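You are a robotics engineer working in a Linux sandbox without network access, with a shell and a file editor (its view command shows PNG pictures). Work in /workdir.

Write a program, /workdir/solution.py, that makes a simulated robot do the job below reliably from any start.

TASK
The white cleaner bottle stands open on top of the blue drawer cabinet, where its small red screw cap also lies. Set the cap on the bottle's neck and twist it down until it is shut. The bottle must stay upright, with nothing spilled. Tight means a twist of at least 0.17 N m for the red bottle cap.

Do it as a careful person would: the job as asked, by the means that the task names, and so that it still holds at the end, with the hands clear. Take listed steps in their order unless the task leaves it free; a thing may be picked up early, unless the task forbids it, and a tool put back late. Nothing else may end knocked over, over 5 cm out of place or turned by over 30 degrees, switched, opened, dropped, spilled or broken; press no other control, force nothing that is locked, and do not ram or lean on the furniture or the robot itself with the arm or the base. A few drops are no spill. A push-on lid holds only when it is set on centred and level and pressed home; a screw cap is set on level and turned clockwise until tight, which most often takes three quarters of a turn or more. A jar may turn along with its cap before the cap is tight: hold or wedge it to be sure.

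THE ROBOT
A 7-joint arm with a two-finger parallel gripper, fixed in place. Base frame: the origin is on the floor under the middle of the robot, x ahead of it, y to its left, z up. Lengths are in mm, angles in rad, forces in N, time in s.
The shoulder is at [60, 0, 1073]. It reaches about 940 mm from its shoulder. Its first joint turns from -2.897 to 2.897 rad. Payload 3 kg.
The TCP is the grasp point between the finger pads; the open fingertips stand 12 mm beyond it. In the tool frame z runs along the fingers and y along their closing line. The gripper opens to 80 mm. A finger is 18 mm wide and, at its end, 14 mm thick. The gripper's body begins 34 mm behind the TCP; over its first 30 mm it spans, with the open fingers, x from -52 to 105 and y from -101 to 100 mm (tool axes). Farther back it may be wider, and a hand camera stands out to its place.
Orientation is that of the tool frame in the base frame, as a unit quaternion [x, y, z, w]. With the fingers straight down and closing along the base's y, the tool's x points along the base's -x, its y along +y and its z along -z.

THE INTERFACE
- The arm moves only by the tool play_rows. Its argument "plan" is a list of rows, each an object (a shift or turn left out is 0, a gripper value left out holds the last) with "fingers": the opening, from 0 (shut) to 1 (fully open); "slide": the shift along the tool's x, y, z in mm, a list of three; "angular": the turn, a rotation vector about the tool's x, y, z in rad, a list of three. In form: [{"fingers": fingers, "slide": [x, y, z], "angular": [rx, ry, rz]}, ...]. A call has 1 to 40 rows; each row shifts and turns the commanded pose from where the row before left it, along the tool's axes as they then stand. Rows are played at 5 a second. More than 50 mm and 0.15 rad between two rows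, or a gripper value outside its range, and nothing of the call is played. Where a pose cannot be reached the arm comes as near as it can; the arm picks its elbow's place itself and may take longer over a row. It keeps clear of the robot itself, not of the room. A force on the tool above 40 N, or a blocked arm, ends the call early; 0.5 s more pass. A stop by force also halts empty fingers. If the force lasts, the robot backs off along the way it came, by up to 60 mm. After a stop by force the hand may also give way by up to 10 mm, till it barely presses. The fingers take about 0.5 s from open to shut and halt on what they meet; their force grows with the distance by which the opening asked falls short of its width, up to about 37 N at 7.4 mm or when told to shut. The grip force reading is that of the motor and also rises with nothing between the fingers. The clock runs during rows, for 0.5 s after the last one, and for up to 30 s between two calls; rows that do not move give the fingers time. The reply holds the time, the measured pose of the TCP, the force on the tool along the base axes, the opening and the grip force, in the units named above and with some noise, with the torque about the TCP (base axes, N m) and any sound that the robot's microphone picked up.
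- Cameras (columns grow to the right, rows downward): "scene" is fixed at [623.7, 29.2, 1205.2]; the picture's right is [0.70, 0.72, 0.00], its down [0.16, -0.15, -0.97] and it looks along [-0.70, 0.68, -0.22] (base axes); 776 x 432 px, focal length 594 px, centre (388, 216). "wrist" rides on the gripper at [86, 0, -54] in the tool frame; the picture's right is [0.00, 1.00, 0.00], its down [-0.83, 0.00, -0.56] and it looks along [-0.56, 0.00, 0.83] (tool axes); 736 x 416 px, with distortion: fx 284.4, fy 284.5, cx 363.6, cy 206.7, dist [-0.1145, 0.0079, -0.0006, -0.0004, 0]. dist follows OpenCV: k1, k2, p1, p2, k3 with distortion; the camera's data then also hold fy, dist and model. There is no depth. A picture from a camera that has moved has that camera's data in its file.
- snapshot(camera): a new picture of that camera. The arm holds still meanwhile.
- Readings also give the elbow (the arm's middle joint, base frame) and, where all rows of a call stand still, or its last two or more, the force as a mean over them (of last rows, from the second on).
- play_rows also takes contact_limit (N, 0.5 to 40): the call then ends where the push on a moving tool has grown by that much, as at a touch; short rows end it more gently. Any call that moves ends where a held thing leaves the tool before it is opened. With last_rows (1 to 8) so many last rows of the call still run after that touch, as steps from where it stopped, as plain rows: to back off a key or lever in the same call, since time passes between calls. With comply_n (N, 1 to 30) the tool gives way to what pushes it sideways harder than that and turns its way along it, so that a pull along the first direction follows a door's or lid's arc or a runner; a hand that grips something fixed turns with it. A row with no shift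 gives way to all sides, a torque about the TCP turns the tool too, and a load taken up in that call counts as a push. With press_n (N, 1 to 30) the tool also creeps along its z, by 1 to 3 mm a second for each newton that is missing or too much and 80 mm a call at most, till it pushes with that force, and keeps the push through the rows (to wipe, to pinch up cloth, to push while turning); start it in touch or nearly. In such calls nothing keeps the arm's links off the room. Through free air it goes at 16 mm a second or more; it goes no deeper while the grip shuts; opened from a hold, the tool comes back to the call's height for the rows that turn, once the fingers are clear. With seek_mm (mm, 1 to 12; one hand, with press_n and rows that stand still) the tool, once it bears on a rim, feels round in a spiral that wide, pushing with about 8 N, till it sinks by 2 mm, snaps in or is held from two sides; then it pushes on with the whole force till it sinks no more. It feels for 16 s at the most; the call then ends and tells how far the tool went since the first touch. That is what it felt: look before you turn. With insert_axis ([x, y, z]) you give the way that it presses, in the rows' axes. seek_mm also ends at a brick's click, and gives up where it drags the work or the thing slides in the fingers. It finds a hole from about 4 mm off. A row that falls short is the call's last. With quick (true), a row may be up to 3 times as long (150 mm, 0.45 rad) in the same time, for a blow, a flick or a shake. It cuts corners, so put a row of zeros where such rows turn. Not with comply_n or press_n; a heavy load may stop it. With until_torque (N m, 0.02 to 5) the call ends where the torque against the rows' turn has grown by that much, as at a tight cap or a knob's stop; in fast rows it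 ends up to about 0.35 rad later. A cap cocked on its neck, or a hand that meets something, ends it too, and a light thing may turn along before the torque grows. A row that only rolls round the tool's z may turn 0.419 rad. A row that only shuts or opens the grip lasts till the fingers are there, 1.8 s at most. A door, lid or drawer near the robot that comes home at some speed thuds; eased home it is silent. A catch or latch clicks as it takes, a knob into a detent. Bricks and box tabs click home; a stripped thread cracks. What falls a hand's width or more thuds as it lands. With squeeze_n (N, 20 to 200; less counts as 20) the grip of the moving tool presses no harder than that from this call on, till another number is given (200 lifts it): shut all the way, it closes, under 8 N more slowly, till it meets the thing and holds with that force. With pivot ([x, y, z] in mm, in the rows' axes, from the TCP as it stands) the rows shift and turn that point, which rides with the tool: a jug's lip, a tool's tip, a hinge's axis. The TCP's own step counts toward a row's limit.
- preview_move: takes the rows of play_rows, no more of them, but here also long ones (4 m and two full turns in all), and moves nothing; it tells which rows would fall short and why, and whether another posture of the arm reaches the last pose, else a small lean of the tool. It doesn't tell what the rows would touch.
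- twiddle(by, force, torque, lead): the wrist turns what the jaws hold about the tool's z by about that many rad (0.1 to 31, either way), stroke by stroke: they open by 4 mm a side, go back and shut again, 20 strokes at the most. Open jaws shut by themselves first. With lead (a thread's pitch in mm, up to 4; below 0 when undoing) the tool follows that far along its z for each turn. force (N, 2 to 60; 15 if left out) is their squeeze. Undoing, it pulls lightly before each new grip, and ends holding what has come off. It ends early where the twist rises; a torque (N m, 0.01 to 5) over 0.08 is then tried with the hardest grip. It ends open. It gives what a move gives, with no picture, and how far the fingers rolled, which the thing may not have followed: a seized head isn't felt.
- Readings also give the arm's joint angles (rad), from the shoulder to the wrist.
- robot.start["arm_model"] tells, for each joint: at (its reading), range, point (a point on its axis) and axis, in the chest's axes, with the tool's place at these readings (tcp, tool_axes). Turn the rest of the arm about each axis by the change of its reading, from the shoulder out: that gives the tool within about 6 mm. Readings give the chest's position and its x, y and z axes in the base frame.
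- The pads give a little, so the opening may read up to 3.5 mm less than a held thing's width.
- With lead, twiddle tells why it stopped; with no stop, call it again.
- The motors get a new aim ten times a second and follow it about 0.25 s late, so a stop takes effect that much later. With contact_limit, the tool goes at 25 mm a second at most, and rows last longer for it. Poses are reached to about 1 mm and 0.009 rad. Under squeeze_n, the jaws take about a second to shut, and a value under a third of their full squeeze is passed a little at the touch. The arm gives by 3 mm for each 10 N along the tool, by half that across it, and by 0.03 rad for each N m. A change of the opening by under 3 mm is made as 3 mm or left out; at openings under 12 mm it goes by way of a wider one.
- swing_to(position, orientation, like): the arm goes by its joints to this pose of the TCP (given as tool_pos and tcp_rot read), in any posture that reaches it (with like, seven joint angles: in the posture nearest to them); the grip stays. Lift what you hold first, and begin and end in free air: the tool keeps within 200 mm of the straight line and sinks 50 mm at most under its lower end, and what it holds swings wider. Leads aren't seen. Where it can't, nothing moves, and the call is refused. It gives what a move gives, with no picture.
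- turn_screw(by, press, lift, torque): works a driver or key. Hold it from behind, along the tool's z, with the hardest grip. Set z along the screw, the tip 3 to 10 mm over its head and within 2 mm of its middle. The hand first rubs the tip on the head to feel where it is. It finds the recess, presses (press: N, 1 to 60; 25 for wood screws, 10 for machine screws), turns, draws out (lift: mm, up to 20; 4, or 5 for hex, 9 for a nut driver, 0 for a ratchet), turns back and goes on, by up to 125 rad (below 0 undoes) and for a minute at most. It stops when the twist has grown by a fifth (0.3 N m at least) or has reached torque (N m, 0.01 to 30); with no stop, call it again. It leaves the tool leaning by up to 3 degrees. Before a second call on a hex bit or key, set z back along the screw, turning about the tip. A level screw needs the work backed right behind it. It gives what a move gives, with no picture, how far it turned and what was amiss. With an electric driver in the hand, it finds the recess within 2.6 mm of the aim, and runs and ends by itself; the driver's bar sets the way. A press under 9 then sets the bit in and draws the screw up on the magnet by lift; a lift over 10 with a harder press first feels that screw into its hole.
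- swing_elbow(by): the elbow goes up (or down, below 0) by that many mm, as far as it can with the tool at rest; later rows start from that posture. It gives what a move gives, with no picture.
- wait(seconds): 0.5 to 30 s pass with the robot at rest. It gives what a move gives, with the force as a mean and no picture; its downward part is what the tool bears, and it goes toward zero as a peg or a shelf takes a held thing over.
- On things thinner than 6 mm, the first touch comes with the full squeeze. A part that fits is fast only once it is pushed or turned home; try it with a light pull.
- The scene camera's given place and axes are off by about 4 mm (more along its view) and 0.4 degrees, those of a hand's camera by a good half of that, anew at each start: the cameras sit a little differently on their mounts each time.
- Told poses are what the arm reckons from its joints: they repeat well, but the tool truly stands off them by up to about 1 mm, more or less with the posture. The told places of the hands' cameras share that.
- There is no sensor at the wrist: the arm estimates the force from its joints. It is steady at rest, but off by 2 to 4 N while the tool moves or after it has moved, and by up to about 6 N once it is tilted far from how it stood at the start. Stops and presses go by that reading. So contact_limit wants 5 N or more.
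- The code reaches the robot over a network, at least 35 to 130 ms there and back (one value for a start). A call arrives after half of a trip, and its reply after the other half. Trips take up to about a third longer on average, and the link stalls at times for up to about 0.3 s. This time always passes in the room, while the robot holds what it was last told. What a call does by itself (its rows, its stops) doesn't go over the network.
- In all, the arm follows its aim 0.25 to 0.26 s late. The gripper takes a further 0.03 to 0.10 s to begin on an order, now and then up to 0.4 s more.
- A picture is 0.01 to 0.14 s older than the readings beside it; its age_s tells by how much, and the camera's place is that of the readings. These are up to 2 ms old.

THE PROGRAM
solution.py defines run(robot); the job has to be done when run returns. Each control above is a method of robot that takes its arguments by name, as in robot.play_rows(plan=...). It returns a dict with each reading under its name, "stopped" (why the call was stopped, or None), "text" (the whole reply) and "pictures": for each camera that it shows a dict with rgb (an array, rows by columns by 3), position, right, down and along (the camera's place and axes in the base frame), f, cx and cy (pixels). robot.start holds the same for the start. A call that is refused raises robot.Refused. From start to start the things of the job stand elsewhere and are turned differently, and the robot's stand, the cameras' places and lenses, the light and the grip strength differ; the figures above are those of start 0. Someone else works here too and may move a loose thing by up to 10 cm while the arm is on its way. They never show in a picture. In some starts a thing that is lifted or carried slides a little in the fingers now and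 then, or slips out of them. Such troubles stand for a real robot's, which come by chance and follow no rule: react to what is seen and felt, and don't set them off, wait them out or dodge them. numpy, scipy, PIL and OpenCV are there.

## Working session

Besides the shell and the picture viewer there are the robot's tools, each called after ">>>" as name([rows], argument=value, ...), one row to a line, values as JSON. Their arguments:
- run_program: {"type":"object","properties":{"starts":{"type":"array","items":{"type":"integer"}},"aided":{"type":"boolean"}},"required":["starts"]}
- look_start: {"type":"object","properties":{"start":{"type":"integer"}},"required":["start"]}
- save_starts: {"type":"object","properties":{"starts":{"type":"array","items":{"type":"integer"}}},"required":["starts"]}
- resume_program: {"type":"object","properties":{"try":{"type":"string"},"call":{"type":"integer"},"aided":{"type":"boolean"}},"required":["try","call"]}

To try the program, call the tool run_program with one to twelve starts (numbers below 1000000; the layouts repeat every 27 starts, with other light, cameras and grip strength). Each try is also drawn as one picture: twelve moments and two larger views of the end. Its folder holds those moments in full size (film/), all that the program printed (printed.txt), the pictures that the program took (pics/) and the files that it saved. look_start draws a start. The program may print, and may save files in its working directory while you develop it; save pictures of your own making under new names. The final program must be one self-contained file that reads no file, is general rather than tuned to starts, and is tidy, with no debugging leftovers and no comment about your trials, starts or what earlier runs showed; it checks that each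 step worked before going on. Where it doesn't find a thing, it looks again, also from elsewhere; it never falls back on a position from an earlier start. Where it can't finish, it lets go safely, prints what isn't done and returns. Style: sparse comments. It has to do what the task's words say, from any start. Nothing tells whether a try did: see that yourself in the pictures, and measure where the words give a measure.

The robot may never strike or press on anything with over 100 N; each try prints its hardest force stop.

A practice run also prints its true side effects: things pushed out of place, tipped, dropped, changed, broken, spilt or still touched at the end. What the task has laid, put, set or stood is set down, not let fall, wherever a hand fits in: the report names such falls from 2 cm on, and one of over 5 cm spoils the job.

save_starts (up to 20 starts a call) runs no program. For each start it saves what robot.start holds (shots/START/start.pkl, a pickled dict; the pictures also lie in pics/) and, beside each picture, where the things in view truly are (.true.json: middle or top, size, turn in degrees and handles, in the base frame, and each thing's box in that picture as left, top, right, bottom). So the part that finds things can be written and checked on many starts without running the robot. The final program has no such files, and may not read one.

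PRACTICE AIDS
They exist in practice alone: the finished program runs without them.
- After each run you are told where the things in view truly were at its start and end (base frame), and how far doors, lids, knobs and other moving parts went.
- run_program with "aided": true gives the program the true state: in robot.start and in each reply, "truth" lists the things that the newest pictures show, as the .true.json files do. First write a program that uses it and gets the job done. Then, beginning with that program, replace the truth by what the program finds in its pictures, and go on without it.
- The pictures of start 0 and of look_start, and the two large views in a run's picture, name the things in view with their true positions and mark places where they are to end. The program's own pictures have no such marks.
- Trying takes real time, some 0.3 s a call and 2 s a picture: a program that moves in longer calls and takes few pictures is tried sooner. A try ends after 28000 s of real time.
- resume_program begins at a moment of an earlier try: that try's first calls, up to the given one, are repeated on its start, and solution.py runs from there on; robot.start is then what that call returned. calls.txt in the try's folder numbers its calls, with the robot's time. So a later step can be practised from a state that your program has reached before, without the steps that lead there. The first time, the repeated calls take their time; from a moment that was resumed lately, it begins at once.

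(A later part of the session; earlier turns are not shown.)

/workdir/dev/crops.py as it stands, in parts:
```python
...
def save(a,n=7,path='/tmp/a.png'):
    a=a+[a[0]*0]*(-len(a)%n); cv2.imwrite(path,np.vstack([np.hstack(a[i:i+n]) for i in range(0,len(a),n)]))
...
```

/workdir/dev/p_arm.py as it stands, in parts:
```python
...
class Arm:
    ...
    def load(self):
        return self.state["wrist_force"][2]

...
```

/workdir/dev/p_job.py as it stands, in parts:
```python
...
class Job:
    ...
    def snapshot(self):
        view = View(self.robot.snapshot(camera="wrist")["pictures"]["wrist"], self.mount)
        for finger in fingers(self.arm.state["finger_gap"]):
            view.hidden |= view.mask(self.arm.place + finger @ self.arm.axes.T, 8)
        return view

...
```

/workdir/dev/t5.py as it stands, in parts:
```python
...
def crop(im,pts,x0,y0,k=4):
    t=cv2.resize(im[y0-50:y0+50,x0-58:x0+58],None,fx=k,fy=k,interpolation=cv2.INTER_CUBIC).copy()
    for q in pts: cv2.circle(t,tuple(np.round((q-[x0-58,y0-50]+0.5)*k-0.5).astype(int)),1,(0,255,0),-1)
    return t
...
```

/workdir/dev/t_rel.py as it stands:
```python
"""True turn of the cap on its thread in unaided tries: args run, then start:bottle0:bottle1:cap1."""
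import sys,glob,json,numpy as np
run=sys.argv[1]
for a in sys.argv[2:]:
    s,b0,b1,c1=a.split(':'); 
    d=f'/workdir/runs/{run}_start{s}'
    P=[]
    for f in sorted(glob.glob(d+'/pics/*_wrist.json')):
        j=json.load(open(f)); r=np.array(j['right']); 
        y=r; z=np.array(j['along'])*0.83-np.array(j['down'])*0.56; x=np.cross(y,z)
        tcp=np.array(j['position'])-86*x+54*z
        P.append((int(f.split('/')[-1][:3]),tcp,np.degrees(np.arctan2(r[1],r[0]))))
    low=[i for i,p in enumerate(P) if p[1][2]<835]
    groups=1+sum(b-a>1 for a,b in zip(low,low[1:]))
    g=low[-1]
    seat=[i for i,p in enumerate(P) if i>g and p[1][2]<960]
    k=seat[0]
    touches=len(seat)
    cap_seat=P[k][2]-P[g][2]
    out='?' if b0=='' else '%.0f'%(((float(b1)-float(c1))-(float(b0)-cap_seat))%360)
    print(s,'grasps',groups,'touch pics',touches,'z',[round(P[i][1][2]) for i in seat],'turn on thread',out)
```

View /workdir/dev/m564.png

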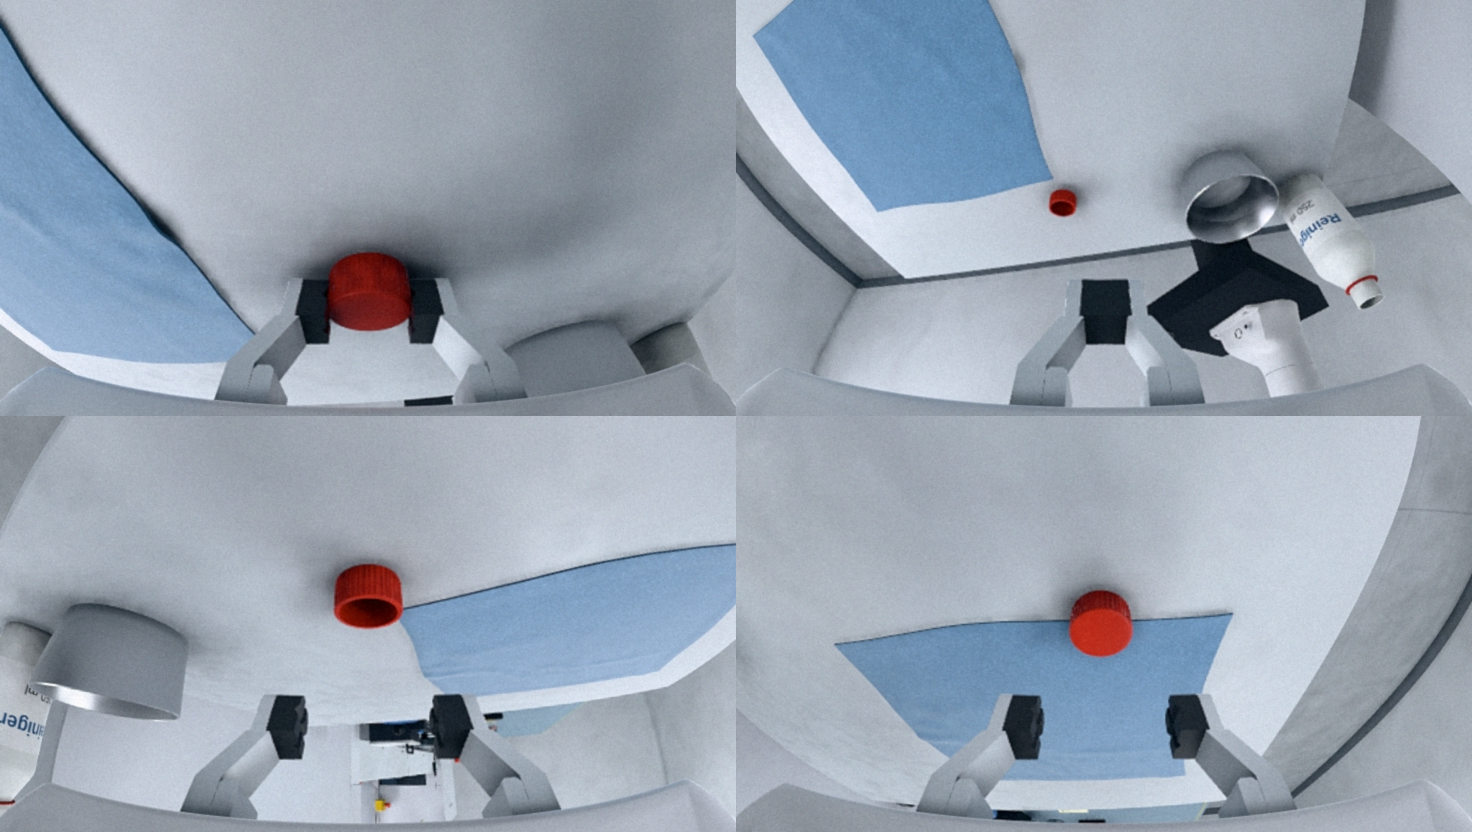

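>>> resume_program(try="052_start564", call=81, aided=true)

```text
start 564: the program ran to its end; ended at 143 s after 1 calls; force stops 0; side effects: solvent/cap is still touched; picture: runs/053_start564/film.png
truly, at the start (base frame, mm): cleaner bottle middle [337.0, 383.0, 874.0], turned -168.0 degrees; steel dish middle [293.0, 477.0, 825.0], turned -135.0 degrees
truly, at the end (base frame, mm): cleaner bottle middle [338.0, 383.0, 874.0], turned -168.0 degrees; red bottle cap middle [336.0, 383.0, 947.0], turned -28.0 degrees; steel dish middle [293.0, 477.0, 825.0], turned -135.0 degrees
truly, parts that move: top cabinet drawer slides from 0 (shut) to 420 (open) mm: 0 at the start, 0 to 0 on the way, 0 at the end
[('cleaner bottle', [338.0, 383.0, 874.0], -168.0), ('red bottle cap', [336.0, 383.0, 947.0], -28.0)]
```

>>> resume_program(try="052_start999983", call=34, aided=true)

```text
start 999983: the program ran to its end; ended at 53 s after 1 calls; force stops 0; side effects: solvent/cap is still touched; picture: runs/054_start999983/film.png
truly, at the start (base frame, mm): cleaner bottle middle [107.0, 738.0, 874.0], turned 1.0 degrees; flux remover spray button middle [-385.0, 670.0, 862.0], slid to -0.0 (shut 0.0, open 3.0); job card middle [-220.0, 590.0, 720.0], turned -3.0 degrees; sponge middle [-40.0, 580.0, 736.0]; print button middle [-257.0, 750.0, 784.0], slid to -0.0 (shut 0.0, open 3.0); flux remover can middle [-385.0, 670.0, 785.0], turned 0.0 degrees; board brush middle [-380.0, 560.0, 736.0], turned 90.0 degrees; blue ink pad middle [-165.0, 690.0, 726.0], turned 0.0 degrees; label printer switch middle [-313.0, 750.0, 789.0], turned to 0.0 degrees (shut 0.0, open 60.0); tub lid middle [-40.0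, 750.0, 776.0], turned 0.0 degrees; rubber stamp middle [-175.0, 790.0, 759.0], turned 90.0 degrees; label printer lid middle [-285.0, 833.0, 811.0], turned to -0.0 degrees (shut 0.0, open 100.0); parts tub middle [-40.0, 750.0, 749.0], turned 0.0 degrees
truly, at the end (base frame, mm): cleaner bottle middle [108.0, 739.0, 874.0], turned 1.0 degrees; red bottle cap middle [107.0, 738.0, 947.0], turned -3.0 degrees; tub lid middle [-40.0, 750.0, 776.0], turned 0.0 degrees; parts tub middle [-40.0, 750.0, 749.0], turned 0.0 degrees; steel dish middle [320.0, 866.0, 825.0], turned 0.0 degrees; label printer plug middle [-40.0, 925.0, 753.0], turned 0.0 degrees; sponge middle [-40.0, 580.0, 736.0]; label printer cord middle [-108.0, 876.0, 733.0]; rubber stamp middle [-175.0, 790.0, 759.0], turned 90.0 degrees; blue ink pad middle [-165.0, 690.0, 726.0], turned 0.0 degrees; print button middle [-257.0, 750.0, 784.0], slid to -0.0 (shut 0.0, open 3.0); label printer lid middle [-285.0, 833.0, 811.0], turned to -0.0 degrees (shut 0.0, open 100.0); job card middle [-220.0, 590.0, 720.0], turned -3.0 degrees; label printer middle [-285.0, 790.0, 762.0], turned 0.0 degrees
truly, parts that move: flux remover spray button slides from 0 (shut) to 3 (open) mm: -0 at the start, -0 to -0 on the way, -0 at the end; print button slides from 0 (shut) to 3 (open) mm: -0 at the start, -0 to -0 on the way, -0 at the end; label printer switch turns from 0 (shut) to 60 (open) degrees: 0 at the start, 0 to 0 on the way, 0 at the end; label printer lid turns from 0 (shut) to 100 (open) degrees: -0 at the start, -0 to -0 on the way, -0 at the end; top cabinet drawer slides from 0 (shut) to 420 (open) mm: 0 at the start, 0 to 0 on the way, 0 at the end
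[('cleaner bottle', [108.0, 739.0, 874.0], 1.0), ('red bottle cap', [107.0, 738.0, 947.0], -3.0)]
```

>>> resume_program(try="052_start777001", call=34, aided=true)

```text
start 777001: the program ran to its end; ended at 48 s after 1 calls; force stops 0; side effects: solvent/cap is still touched; picture: runs/055_start777001/film.png
truly, at the start (base frame, mm): cleaner bottle middle [59.0, 769.0, 874.0], turned -157.0 degrees; red bottle cap middle [115.0, 670.0, 808.0], turned 0.0 degrees; blue wiping cloth middle [292.0, 482.0, 801.0], its own corners [[166.0, 360.0, 801.0], [405.0, 355.0, 802.0], [412.0, 597.0, 801.0], [173.0, 601.0, 801.0]], 100% lying open
truly, at the end (base frame, mm): cleaner bottle middle [60.0, 769.0, 874.0], turned -157.0 degrees; red bottle cap middle [59.0, 769.0, 947.0], turned 65.0 degrees; steel dish middle [235.0, 770.0, 825.0], turned 0.0 degrees; tub lid middle [-90.0, 750.0, 776.0], turned 0.0 degrees; parts tub middle [-90.0, 750.0, 749.0], turned 0.0 degrees; label printer plug middle [-90.0, 925.0, 753.0], turned 0.0 degrees; sponge middle [-90.0, 580.0, 736.0]; label printer cord middle [-158.0, 876.0, 733.0]; rubber stamp middle [-225.0, 790.0, 759.0], turned 90.0 degrees; blue ink pad middle [-215.0, 690.0, 726.0], turned 0.0 degrees; blue wiping cloth middle [292.0, 482.0, 801.0], its own corners [[166.0, 360.0, 801.0], [405.0, 355.0, 802.0], [412.0, 597.0, 801.0], [173.0, 601.0, 801.0]], 100% lying open; label printer lid middle [-335.0, 833.0, 811.0], turned to -0.0 degrees (shut 0.0, open 100.0); job card middle [-270.0, 590.0, 720.0], turned -3.0 degrees; label printer middle [-335.0, 790.0, 762.0], turned 0.0 degrees
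truly, parts that move: top cabinet drawer slides from 0 (shut) to 420 (open) mm: 0 at the start, 0 to 0 on the way, 0 at the end; middle cabinet drawer slides from 0 (shut) to 420 (open) mm: 0 at the start, 0 to 0 on the way, 0 at the end; label printer lid turns from 0 (shut) to 100 (open) degrees: -0 at the start, -0 to -0 on the way, -0 at the end
[('cleaner bottle', [60.0, 769.0, 874.0], -157.0), ('red bottle cap', [59.0, 769.0, 947.0], 65.0)]
```

```bash
cd /workdir; cp dev/final_v1.py solution.py; cmp solution.py runs/052_start564/solution.py && echo restored
```

```text
restored
```

```bash
cd /workdir; sed -n 22,50p runs/052_start564/calls.txt | tr '\n' ';'
cat > solution.py <<'E'
def run(robot):
    print(robot.start.get("stopped"), robot.start["tool_pos"], robot.start["finger_gap"], robot.start["text"][:500])
E
```

```text
22 37.0 s snapshot;23 39.1 s play_rows;24 39.1 s snapshot;25 42.1 s play_rows;26 42.3 s snapshot;27 46.2 s play_rows;28 51.8 s play_rows;29 51.8 s snapshot;30 54.5 s play_rows;31 54.6 s snapshot;32 58.7 s play_rows;33 58.7 s snapshot;34 59.9 s preview_move;35 64.2 s play_rows;36 65.2 s play_rows;37 65.2 s snapshot;38 72.0 s play_rows;39 72.0 s snapshot;40 75.1 s play_rows;41 76.2 s play_rows;42 79.0 s play_rows;43 79.3 s preview_move;44 83.0 s play_rows;45 87.0 s play_rows;46 90.1 s play_rows;47 90.2 s snapshot;48 92.8 s play_rows;49 92.9 s snapshot;50 97.0 s play_rows;
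```

>>> resume_program(try="052_start564", call=43, aided=true)

```text
start 564: the program ran to its end; ended at 79 s after 0 calls; force stops 0; side effects: solvent/cap is still touched; picture: runs/056_start564/film.png
truly, at the start (base frame, mm): cleaner bottle middle [337.0, 383.0, 874.0], turned -168.0 degrees; steel dish middle [293.0, 477.0, 825.0], turned -135.0 degrees
truly, at the end (base frame, mm): cleaner bottle middle [337.0, 383.0, 874.0], turned -168.0 degrees; red bottle cap middle [184.0, 611.0, 989.0], turned -26.0 degrees; steel dish middle [293.0, 477.0, 825.0], turned -135.0 degrees; blue wiping cloth middle [205.0, 796.0, 801.0], its own corners [[207.0, 972.0, 801.0], [35.0, 806.0, 802.0], [201.0, 630.0, 801.0], [373.0, 796.0, 801.0]], 100% lying open; top cabinet drawer middle [201.0, 803.0, 670.0], slid to 0.0 (shut 0.0, open 420.0)
truly, parts that move: top cabinet drawer slides from 0 (shut) to 420 (open) mm: 0 at the start, 0 to 0 on the way, 0 at the end
None [179.1, 608.7, 1000.0] 28.1 every row is in reach
```

>>> resume_program(try="052_start564", call=44, aided=true)

```text
start 564: the program ran to its end; ended at 86 s after 0 calls; force stops 0; side effects: solvent/cap is still touched; picture: runs/057_start564/film.png
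truly, at the start (base frame, mm): cleaner bottle middle [337.0, 383.0, 874.0], turned -168.0 degrees; steel dish middle [293.0, 477.0, 825.0], turned -135.0 degrees
truly, at the end (base frame, mm): cleaner bottle middle [337.0, 383.0, 874.0], turned -168.0 degrees; red bottle cap middle [50.0, 740.0, 993.0], turned 97.0 degrees; blue wiping cloth middle [205.0, 796.0, 801.0], its own corners [[207.0, 972.0, 801.0], [35.0, 806.0, 802.0], [201.0, 630.0, 801.0], [373.0, 796.0, 801.0]], 100% lying open; top cabinet drawer middle [201.0, 803.0, 670.0], slid to 0.0 (shut 0.0, open 420.0); steel dish middle [293.0, 477.0, 825.0], turned -135.0 degrees
truly, parts that move: top cabinet drawer slides from 0 (shut) to 420 (open) mm: 0 at the start, 0 to 0 on the way, 0 at the end
None [40.0, 741.2, 999.9] 28.1 t: 86.4
tool_pos: [40.0, 741.2, 999.9]
tcp_rot: [0.907, -0.026, 0.421, 0.016]
wrist_force: [-0.3, 1.2, 0.7]
wrist_torque: [-0.06, -0.28, -0.2]
finger_gap: 28.1
finger_force: 44.0
joint angles: [1.628, 0.929, 0.337, 0.976, -1.061, 1.679, -1.089]
elbow: [15.1, 298.0, 1200.0]
joints allow a turn about the tool's z of: [3.142, -2.443]
chest position: [-0.1, 0.1, 1073.0]
chest axes: [[1.0, 0.0001, 0.0], [-0.0001, 1.0, 0.0], [0.0, 0.0, 1.0]]
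```

```bash
cd /workdir; cp dev/final_v1.py solution.py; cmp solution.py runs/052_start564/solution.py && echo restored
```

```text
restored
```

>>> run_program(starts=[1001,2002,3003,4004,5005,6006,7007,8008,9009,10010,11011,12012], aided=false)

```text
start 1001: the program ran to its end; ended at 274 s after 147 calls; force stops 1, the hardest at 40 N; side effects: none; picture: runs/058_start1001/film.png
truly, at the start (base frame, mm): cleaner bottle middle [203.0, 692.0, 874.0], turned -136.0 degrees; blue wiping cloth middle [242.0, 482.0, 801.0], its own corners [[116.0, 360.0, 801.0], [355.0, 355.0, 802.0], [362.0, 597.0, 801.0], [123.0, 601.0, 801.0]], 100% lying open; red bottle cap middle [100.0, 712.0, 808.0], turned 0.0 degrees
truly, at the end (base frame, mm): cleaner bottle middle [201.0, 698.0, 874.0], turned -168.0 degrees; red bottle cap middle [201.0, 698.0, 944.0], turned -151.0 degrees; steel dish middle [220.0, 812.0, 825.0], turned 0.0 degrees; blue wiping cloth middle [242.0, 482.0, 801.0], its own corners [[116.0, 360.0, 801.0], [355.0, 355.0, 802.0], [362.0, 597.0, 801.0], [123.0, 601.0, 801.0]], 100% lying open
truly, parts that move: top cabinet drawer slides from 0 (shut) to 420 (open) mm: 0 at the start, 0 to 0 on the way, 0 at the end; middle cabinet drawer slides from 0 (shut) to 420 (open) mm: 0 at the start, 0 to 0 on the way, 0 at the end
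The cap is on the bottle and tight, at about 0.20 N m.

start 2002: the program ran to its end; ended at 321 s after 179 calls; force stops 0; side effects: none; picture: runs/058_start2002/film.png
truly, at the start (base frame, mm): cleaner bottle middle [461.0, 665.0, 874.0], turned 94.0 degrees
truly, at the end (base frame, mm): cleaner bottle middle [466.0, 661.0, 874.0], turned 52.0 degrees; red bottle cap middle [466.0, 661.0, 944.0], turned 177.0 degrees; steel dish middle [451.0, 820.0, 825.0], turned 0.0 degrees; blue wiping cloth middle [292.0, 532.0, 801.0], its own corners [[166.0, 410.0, 801.0], [405.0, 405.0, 802.0], [412.0, 647.0, 801.0], [173.0, 651.0, 801.0]], 100% lying open
truly, parts that move: top cabinet drawer slides from 0 (shut) to 420 (open) mm: 0 at the start, 0 to 0 on the way, 0 at the end
The cap is on the bottle and tight, at about 0.18 N m.

start 3003: the program ran to its end; ended at 320 s after 195 calls; force stops 0; side effects: none; picture: runs/058_start3003/film.png
truly, at the start (base frame, mm): cleaner bottle middle [18.0, 820.0, 874.0], turned 132.0 degrees; blue wiping cloth middle [242.0, 532.0, 801.0], its own corners [[116.0, 410.0, 801.0], [355.0, 405.0, 802.0], [362.0, 647.0, 801.0], [123.0, 651.0, 801.0]], 100% lying open
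truly, at the end (base frame, mm): cleaner bottle middle [28.0, 819.0, 874.0], turned 105.0 degrees; red bottle cap middle [28.0, 819.0, 944.0], turned 54.0 degrees; steel dish middle [220.0, 889.0, 825.0], turned 0.0 degrees; tub lid middle [-140.0, 800.0, 776.0], turned 0.0 degrees; parts tub middle [-140.0, 800.0, 749.0], turned 0.0 degrees; sponge middle [-140.0, 630.0, 736.0]; blue wiping cloth middle [242.0, 532.0, 801.0], its own corners [[116.0, 410.0, 801.0], [355.0, 405.0, 802.0], [362.0, 647.0, 801.0], [123.0, 651.0, 801.0]], 100% lying open
truly, parts that move: print button slides from 0 (shut) to 3 (open) mm: -0 at the start, -0 to -0 on the way, -0 at the end; label printer lid turns from 0 (shut) to 100 (open) degrees: -0 at the start, -0 to -0 on the way, -0 at the end
The cap is on the bottle and tight, at about 0.21 N m.

start 4004: the program ran to its end; ended at 256 s after 141 calls; force stops 0; side effects: none; picture: runs/058_start4004/film.png
truly, at the start (base frame, mm): cleaner bottle middle [239.0, 758.0, 874.0], turned -155.0 degrees
truly, at the end (base frame, mm): cleaner bottle middle [244.0, 758.0, 874.0], turned -180.0 degrees; red bottle cap middle [244.0, 758.0, 944.0], turned 116.0 degrees; steel dish middle [432.0, 770.0, 825.0], turned 0.0 degrees; blue wiping cloth middle [292.0, 482.0, 801.0], its own corners [[166.0, 360.0, 801.0], [405.0, 355.0, 802.0], [412.0, 597.0, 801.0], [173.0, 601.0, 801.0]], 100% lying open
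truly, parts that move: top cabinet drawer slides from 0 (shut) to 420 (open) mm: 0 at the start, 0 to 0 on the way, 0 at the end
The cap is on the bottle and tight, at about 0.24 N m.

start 5005: the program ran to its end; ended at 273 s after 150 calls; force stops 0; side effects: none; picture: runs/058_start5005/film.png
truly, at the start (base frame, mm): cleaner bottle middle [174.0, 719.0, 874.0], turned 135.0 degrees
truly, at the end (base frame, mm): cleaner bottle middle [171.0, 718.0, 874.0], turned 111.0 degrees; red bottle cap middle [171.0, 718.0, 944.0], turned 59.0 degrees; steel dish middle [425.0, 770.0, 825.0], turned 0.0 degrees; blue wiping cloth middle [292.0, 482.0, 801.0], its own corners [[166.0, 360.0, 801.0], [405.0, 355.0, 802.0], [412.0, 597.0, 801.0], [173.0, 601.0, 801.0]], 100% lying open; tub lid middle [-90.0, 750.0, 776.0], turned 0.0 degrees
truly, parts that move: top cabinet drawer slides from 0 (shut) to 420 (open) mm: 0 at the start, 0 to 0 on the way, 0 at the end
The cap is on the bottle and tight, at about 0.24 N m.

start 6006: the program ran to its end; ended at 317 s after 188 calls; force stops 0; side effects: none; picture: runs/058_start6006/film.png
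truly, at the start (base frame, mm): cleaner bottle middle [425.0, 402.0, 874.0], turned -147.0 degrees
truly, at the end (base frame, mm): cleaner bottle middle [420.0, 410.0, 874.0], turned -177.0 degrees; red bottle cap middle [420.0, 410.0, 944.0], turned -144.0 degrees; steel dish middle [396.0, 509.0, 825.0], turned -135.0 degrees
truly, parts that move: top cabinet drawer slides from 0 (shut) to 420 (open) mm: 0 at the start, 0 to 0 on the way, 0 at the end
The cap is on the bottle and tight, at about 0.22 N m.

start 7007: the program ran to its end; ended at 285 s after 153 calls; force stops 0; side effects: none; picture: runs/058_start7007/film.png
truly, at the start (base frame, mm): cleaner bottle middle [241.0, 650.0, 874.0], turned 179.0 degrees; blue wiping cloth middle [242.0, 482.0, 801.0], its own corners [[116.0, 360.0, 801.0], [355.0, 355.0, 802.0], [362.0, 597.0, 801.0], [123.0, 601.0, 801.0]], 100% lying open
truly, at the end (base frame, mm): cleaner bottle middle [237.0, 654.0, 874.0], turned 139.0 degrees; red bottle cap middle [237.0, 654.0, 944.0], turned -162.0 degrees; steel dish middle [273.0, 770.0, 825.0], turned 0.0 degrees; blue wiping cloth middle [242.0, 482.0, 801.0], its own corners [[116.0, 360.0, 801.0], [355.0, 355.0, 802.0], [362.0, 597.0, 801.0], [123.0, 601.0, 801.0]], 100% lying open
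truly, parts that move: top cabinet drawer slides from 0 (shut) to 420 (open) mm: 0 at the start, 0 to 0 on the way, 0 at the end; middle cabinet drawer slides from 0 (shut) to 420 (open) mm: 0 at the start, 0 to 0 on the way, 0 at the end
The cap is on the bottle and tight, at about 0.32 N m.

start 8008: the program ran to its end; ended at 268 s after 156 calls; force stops 1, the hardest at 40 N; side effects: none; picture: runs/058_start8008/film.png
truly, at the start (base frame, mm): cleaner bottle middle [147.0, 683.0, 874.0], turned 103.0 degrees; blue wiping cloth middle [292.0, 482.0, 801.0], its own corners [[166.0, 360.0, 801.0], [405.0, 355.0, 802.0], [412.0, 597.0, 801.0], [173.0, 601.0, 801.0]], 100% lying open; red bottle cap middle [264.0, 670.0, 808.0], turned 0.0 degrees
truly, at the end (base frame, mm): cleaner bottle middle [149.0, 684.0, 874.0], turned 73.0 degrees; red bottle cap middle [149.0, 684.0, 944.0], turned 45.0 degrees; steel dish middle [384.0, 770.0, 825.0], turned 0.0 degrees; blue wiping cloth middle [292.0, 482.0, 801.0], its own corners [[166.0, 360.0, 801.0], [405.0, 355.0, 802.0], [412.0, 597.0, 801.0], [173.0, 601.0, 801.0]], 100% lying open; tub lid middle [-90.0, 750.0, 776.0], turned 0.0 degrees
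truly, parts that move: top cabinet drawer slides from 0 (shut) to 420 (open) mm: 0 at the start, 0 to 0 on the way, 0 at the end
The cap is on the bottle and tight, at about 0.26 N m.

start 9009: the program ran to its end; ended at 283 s after 157 calls; force stops 0; side effects: none; picture: runs/058_start9009/film.png
truly, at the start (base frame, mm): cleaner bottle middle [209.0, 735.0, 874.0], turned 12.0 degrees
truly, at the end (base frame, mm): cleaner bottle middle [216.0, 733.0, 874.0], turned -21.0 degrees; red bottle cap middle [216.0, 733.0, 944.0], turned 116.0 degrees; steel dish middle [420.0, 770.0, 825.0], turned 0.0 degrees; blue wiping cloth middle [342.0, 482.0, 801.0], its own corners [[216.0, 360.0, 801.0], [455.0, 355.0, 802.0], [462.0, 597.0, 801.0], [223.0, 601.0, 801.0]], 100% lying open; tub lid middle [-40.0, 750.0, 776.0], turned 0.0 degrees
The cap is on the bottle and tight, at about 0.20 N m.

start 10010: the program ran to its end; ended at 252 s after 138 calls; force stops 0; side effects: none; picture: runs/058_start10010/film.png
truly, at the start (base frame, mm): cleaner bottle middle [242.0, 693.0, 874.0], turned 146.0 degrees; blue wiping cloth middle [242.0, 482.0, 801.0], its own corners [[116.0, 360.0, 801.0], [355.0, 355.0, 802.0], [362.0, 597.0, 801.0], [123.0, 601.0, 801.0]], 100% lying open
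truly, at the end (base frame, mm): cleaner bottle middle [247.0, 692.0, 874.0], turned 123.0 degrees; red bottle cap middle [247.0, 692.0, 944.0], turned 168.0 degrees; steel dish middle [220.0, 813.0, 825.0], turned 0.0 degrees; blue wiping cloth middle [242.0, 482.0, 801.0], its own corners [[116.0, 360.0, 801.0], [355.0, 355.0, 802.0], [362.0, 597.0, 801.0], [123.0, 601.0, 801.0]], 100% lying open
truly, parts that move: top cabinet drawer slides from 0 (shut) to 420 (open) mm: 0 at the start, 0 to 0 on the way, 0 at the end
The cap is on the bottle and tight, at about 0.27 N m.

start 11011: the program ran to its end; ended at 267 s after 142 calls; force stops 0; side effects: none; picture: runs/058_start11011/film.png
truly, at the start (base frame, mm): cleaner bottle middle [59.0, 769.0, 874.0], turned -157.0 degrees; sponge middle [-90.0, 580.0, 736.0]; job card middle [-270.0, 590.0, 720.0], turned -3.0 degrees
truly, at the end (base frame, mm): cleaner bottle middle [74.0, 763.0, 874.0], turned 179.0 degrees; red bottle cap middle [74.0, 763.0, 944.0], turned 139.0 degrees; steel dish middle [235.0, 770.0, 825.0], turned 0.0 degrees; tub lid middle [-90.0, 750.0, 776.0], turned 0.0 degrees; parts tub middle [-90.0, 750.0, 749.0], turned 0.0 degrees; label printer plug middle [-90.0, 925.0, 753.0], turned 0.0 degrees; sponge middle [-90.0, 580.0, 736.0]
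truly, parts that move: print button slides from 0 (shut) to 3 (open) mm: -0 at the start, -0 to -0 on the way, -0 at the end; top cabinet drawer slides from 0 (shut) to 420 (open) mm: 0 at the start, 0 to 0 on the way, 0 at the end; label printer lid turns from 0 (shut) to 100 (open) degrees: -0 at the start, -0 to -0 on the way, -0 at the end
The cap is on the bottle and tight, at about 0.21 N m.

start 12012: the program ran to its end; ended at 305 s after 172 calls; force stops 0; side effects: none; picture: runs/058_start12012/film.png
truly, at the start (base frame, mm): cleaner bottle middle [337.0, 383.0, 874.0], turned -168.0 degrees; steel dish middle [293.0, 477.0, 825.0], turned -135.0 degrees; red bottle cap middle [308.0, 633.0, 808.0], turned -135.0 degrees
truly, at the end (base frame, mm): cleaner bottle middle [335.0, 386.0, 874.0], turned 159.0 degrees; red bottle cap middle [335.0, 386.0, 944.0], turned 121.0 degrees; steel dish middle [293.0, 477.0, 825.0], turned -135.0 degrees
The cap is on the bottle and tight, at about 0.26 N m.
```

```bash
cd /workdir; python dev/t_rel.py 058 1001:-136:-168:-151 2002:94:52:177 3003:132:105:54 4004:-155:-180:116 5005:135:111:59 6006:-147:-177:-9 7007:179:139:-162 8008:103:73:45 9009:12:-21:116 10010:146:123:168 11011:-157:179:139 12012:-168:159:256
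python - <<'E'
from PIL import Image
import glob
ds=sorted(glob.glob('/workdir/runs/058_*'))
m=Image.new('RGB',(4*320,3*180))
for i,d in enumerate(ds):
    m.paste(Image.open(d+'/film.png').crop((960,410,1280,590)),((i%4)*320,(i//4)*180))
m.save('/workdir/dev/ends.png')
E
cmp solution.py runs/058_start1001/solution.py && echo same; grep -n '#' solution.py | cut -c1-140
```

```text
1001 grasps 1 touch pics 1 z [955] turn on thread 262
2002 grasps 1 touch pics 1 z [954] turn on thread 260
3003 grasps 1 touch pics 1 z [957] turn on thread 256
4004 grasps 1 touch pics 1 z [957] turn on thread 270
5005 grasps 2 touch pics 1 z [954] turn on thread 251
6006 grasps 1 touch pics 1 z [955] turn on thread 262
7007 grasps 1 touch pics 1 z [957] turn on thread 266
8008 grasps 1 touch pics 1 z [953] turn on thread 263
9009 grasps 1 touch pics 1 z [954] turn on thread 262
10010 grasps 1 touch pics 1 z [955] turn on thread 269
11011 grasps 1 touch pics 1 z [952] turn on thread 262
12012 grasps 1 touch pics 1 z [954] turn on thread 262
same
18:HOUSING = np.array([143.0, 363.0])  # its corner from the cabinet's middle; it runs left and back
20:# (radius, height) of the round things, and the level of their middles
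27:# Heights of the cap's middle over the ring, and of the TCP over the cap's middle
578:        self.held = None  # the cap's middle in the tool frame
579:        self.level_tilt = 0.0  # the tool's tilt that holds it upright
580:        self.border = 0.3  # how much larger the held cap looks than it is
581:        self.skew = 0.0  # where along the closing line the fingers meet
583:        self.home = None  # where the bottle is kept once the cap is on
586:    # Looking
623:        if not fit or unit(view.told_place - fit.centre)[2] < 0.35:  # seen edge-on, its distance is uncertain
695:    # Moving about
751:    # Fetching the cap
769:            cost = 4 * tilt - (60 if axis[2] else 20) * gain  # a low camera sees which end is open
914:    # Setting it on the neck
969:    # Screwing it down
```

View /workdir/dev/ends.png

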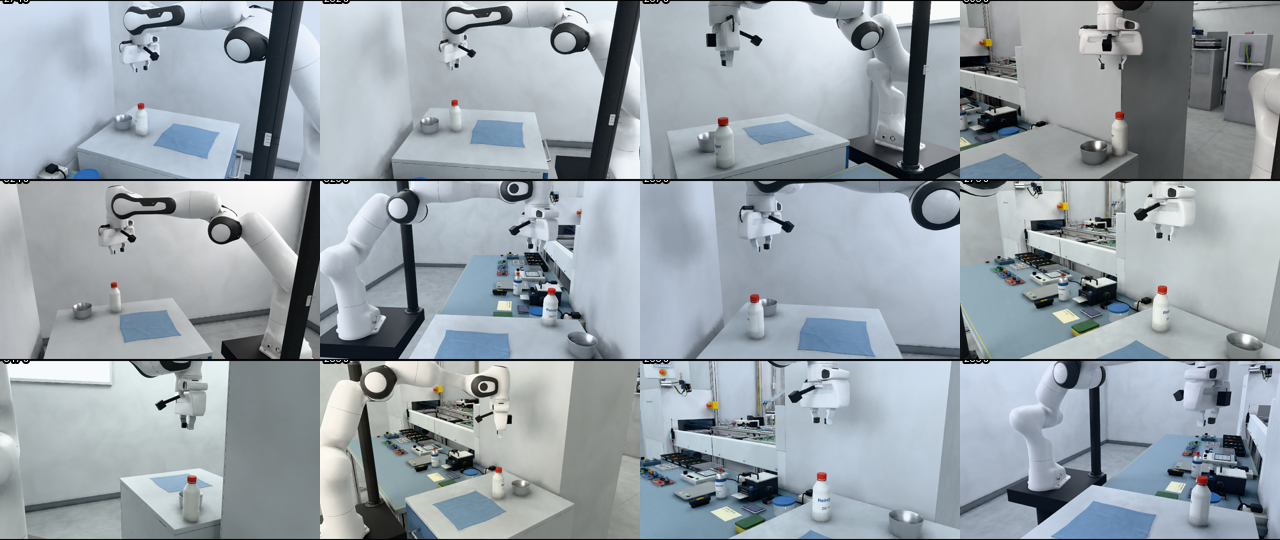

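```bash
cd /workdir; python - <<'E'
import glob,json,numpy as np
for s in (3003,5005):
  d=f'/workdir/runs/058_start{s}'
  calls=[l.split() for l in open(d+'/calls.txt') if 'snapshot' in l]
  print(s)
  for f,c in list(zip(sorted(glob.glob(d+'/pics/*_wrist.json'))[1:],calls))[6:]:
    j=json.load(open(f)); r=np.array(j['right']); z=np.array(j['along'])*0.83-np.array(j['down'])*0.56; x=np.cross(r,z)
    print(' call',c[0],c[1],f[-14:-11],np.round(np.array(j['position'])-86*x+54*z),round(np.degrees(np.arctan2(r[1],r[0]))),round(np.degrees(np.arcsin(x[2]))))
E
cat > solution.py <<'E'
def run(robot):
    r = robot.snapshot(camera="wrist")
    print([(t["name"], t["centre"], t.get("yaw")) for t in r.get("truth", []) if "bottle" in t["name"]])
E
```

```text
3003
 call 18 25.9 022 [  97.  790. 1001.] -108 -20
 call 20 32.7 025 [ 98. 790. 864.] -108 -20
 call 22 35.8 027 [ 99. 790. 818.] -108 -20
 call 24 37.2 029 [ 98. 790. 818.] -108 -20
 call 27 43.0 033 [  17.  820. 1001.] -131 -20
 call 29 44.3 035 [ 18. 820. 985.] -131 -20
 call 31 45.6 038 [ 18. 820. 973.] -131 -20
 call 36 53.0 044 [ 18. 819. 957.] -131 -20
 call 62 92.7 076 [ 24. 821. 976.] -132 -20
 call 86 131.1 106 [ 20. 822. 975.] -132 -21
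 call 141 223.7 170 [ 21. 820. 977.] -126 -20
 call 193 316.0 228 [ 26. 821. 974.] -152 -20
5005
 call 18 25.8 022 [ 301.  672. 1000.] -97 0
 call 20 32.8 025 [301. 672. 861.] -97 0
 call 22 35.9 027 [301. 671. 815.] -97 -1
 call 24 37.3 029 [301. 671. 815.] -97 0
 call 26 39.5 032 [301. 670. 956.] -97 0
 call 30 48.6 037 [ 172.  721. 1025.] 171 0
 call 32 51.8 040 [ 286.  688. 1090.] 110 0
 call 36 59.2 045 [ 305.  670. 1000.] -97 0
 call 38 66.2 048 [306. 670. 861.] -97 0
 call 40 69.4 050 [305. 670. 815.] -97 0
 call 42 70.8 052 [305. 670. 815.] -97 0
 call 45 76.5 056 [ 171.  720. 1000.] -123 0
 call 47 77.8 058 [171. 720. 981.] -123 0
 call 49 79.2 061 [172. 721. 970.] -123 0
 call 53 85.0 066 [171. 721. 954.] -123 0
 call 69 115.3 086 [170. 719. 975.] -123 0
 call 96 159.0 119 [170. 721. 978.] -123 0
 call 148 270.0 180 [171. 718. 973.] 168 0
```

>>> resume_program(try="058_start3003", call=36, aided=true)

```text
start 3003: the program ran to its end; ended at 53 s after 1 calls; force stops 0; side effects: solvent/cap is still touched; picture: runs/059_start3003/film.png
truly, at the start (base frame, mm): cleaner bottle middle [18.0, 820.0, 874.0], turned 132.0 degrees; blue wiping cloth middle [242.0, 532.0, 801.0], its own corners [[116.0, 410.0, 801.0], [355.0, 405.0, 802.0], [362.0, 647.0, 801.0], [123.0, 651.0, 801.0]], 100% lying open
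truly, at the end (base frame, mm): cleaner bottle middle [17.0, 819.0, 874.0], turned 132.0 degrees; red bottle cap middle [19.0, 819.0, 947.0], turned -16.0 degrees; tub lid middle [-140.0, 800.0, 776.0], turned 0.0 degrees; steel dish middle [220.0, 889.0, 825.0], turned 0.0 degrees; parts tub middle [-140.0, 800.0, 749.0], turned 0.0 degrees; label printer plug middle [-140.0, 975.0, 753.0], turned 0.0 degrees; sponge middle [-140.0, 630.0, 736.0]; label printer cord middle [-208.0, 926.0, 733.0]; rubber stamp middle [-275.0, 840.0, 759.0], turned 90.0 degrees; blue ink pad middle [-265.0, 740.0, 726.0], turned 0.0 degrees; blue wiping cloth middle [242.0, 532.0, 801.0], its own corners [[116.0, 410.0, 801.0], [355.0, 405.0, 802.0], [362.0, 647.0, 801.0], [123.0, 651.0, 801.0]], 100% lying open; print button middle [-357.0, 800.0, 784.0], slid to -0.0 (shut 0.0, open 3.0); label printer lid middle [-385.0, 883.0, 811.0], turned to -0.0 degrees (shut 0.0, open 100.0)
truly, parts that move: top cabinet drawer slides from 0 (shut) to 420 (open) mm: 0 at the start, 0 to 0 on the way, 0 at the end; middle cabinet drawer slides from 0 (shut) to 420 (open) mm: 0 at the start, 0 to 0 on the way, 0 at the end; print button slides from 0 (shut) to 3 (open) mm: -0 at the start, -0 to -0 on the way, -0 at the end; label printer lid turns from 0 (shut) to 100 (open) degrees: -0 at the start, -0 to -0 on the way, -0 at the end
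[('cleaner bottle', [17.0, 819.0, 874.0], 132.0), ('red bottle cap', [19.0, 819.0, 947.0], -16.0)]
```

>>> resume_program(try="058_start5005", call=53, aided=true)

```text
start 5005: the program ran to its end; ended at 85 s after 1 calls; force stops 0; side effects: solvent/cap is still touched; picture: runs/060_start5005/film.png
truly, at the start (base frame, mm): cleaner bottle middle [174.0, 719.0, 874.0], turned 135.0 degrees
truly, at the end (base frame, mm): cleaner bottle middle [173.0, 720.0, 874.0], turned 135.0 degrees; red bottle cap middle [173.0, 719.0, 947.0], turned -15.0 degrees; steel dish middle [425.0, 770.0, 825.0], turned 0.0 degrees; blue wiping cloth middle [292.0, 482.0, 801.0], its own corners [[166.0, 360.0, 801.0], [405.0, 355.0, 802.0], [412.0, 597.0, 801.0], [173.0, 601.0, 801.0]], 100% lying open; tub lid middle [-90.0, 750.0, 776.0], turned 0.0 degrees; parts tub middle [-90.0, 750.0, 749.0], turned 0.0 degrees; sponge middle [-90.0, 580.0, 736.0]; label printer plug middle [-90.0, 925.0, 753.0], turned 0.0 degrees; label printer cord middle [-158.0, 876.0, 733.0]
truly, parts that move: top cabinet drawer slides from 0 (shut) to 420 (open) mm: 0 at the start, 0 to 0 on the way, 0 at the end; middle cabinet drawer slides from 0 (shut) to 420 (open) mm: 0 at the start, 0 to 0 on the way, 0 at the end
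[('cleaner bottle', [173.0, 720.0, 874.0], 135.0), ('red bottle cap', [173.0, 719.0, 947.0], -15.0)]
```

```bash
cd /workdir; cp dev/final_v1.py solution.py; cmp solution.py runs/058_start1001/solution.py && echo restored; python - <<'E'
from PIL import Image
ims=[Image.open(f'/workdir/runs/058_start5005/pics/{n}_wrist.png') for n in ('029','032')]
W,H=ims[0].size; m=Image.new('RGB',(2*W,H))
for i,im in enumerate(ims): m.paste(im,(i*W,0))
m.save('/workdir/dev/m5005.png')
E
```

```text
restored
```

View /workdir/dev/m5005.png

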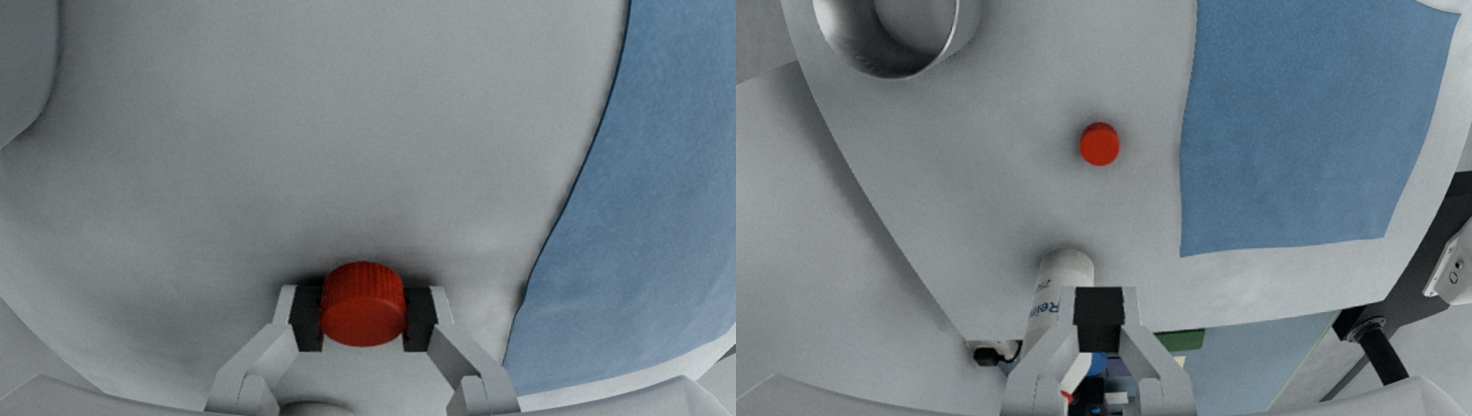

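```bash
cd /workdir; for d in runs/048_* runs/050_* runs/052_* runs/058_*; do cmp -s solution.py $d/solution.py || echo "differs: $d"; done; python -m py_compile solution.py && echo compiles; cat runs/048_*/printed.txt runs/050_*/printed.txt runs/052_*/printed.txt runs/058_*/printed.txt | grep -o '0\.[0-9]*' | sort | sed -n '1p;$p'; cat runs/048_*/printed.txt runs/050_*/printed.txt runs/052_*/printed.txt runs/058_*/printed.txt | grep -c tight
```

```text
compiles
0.18
0.32
48
```

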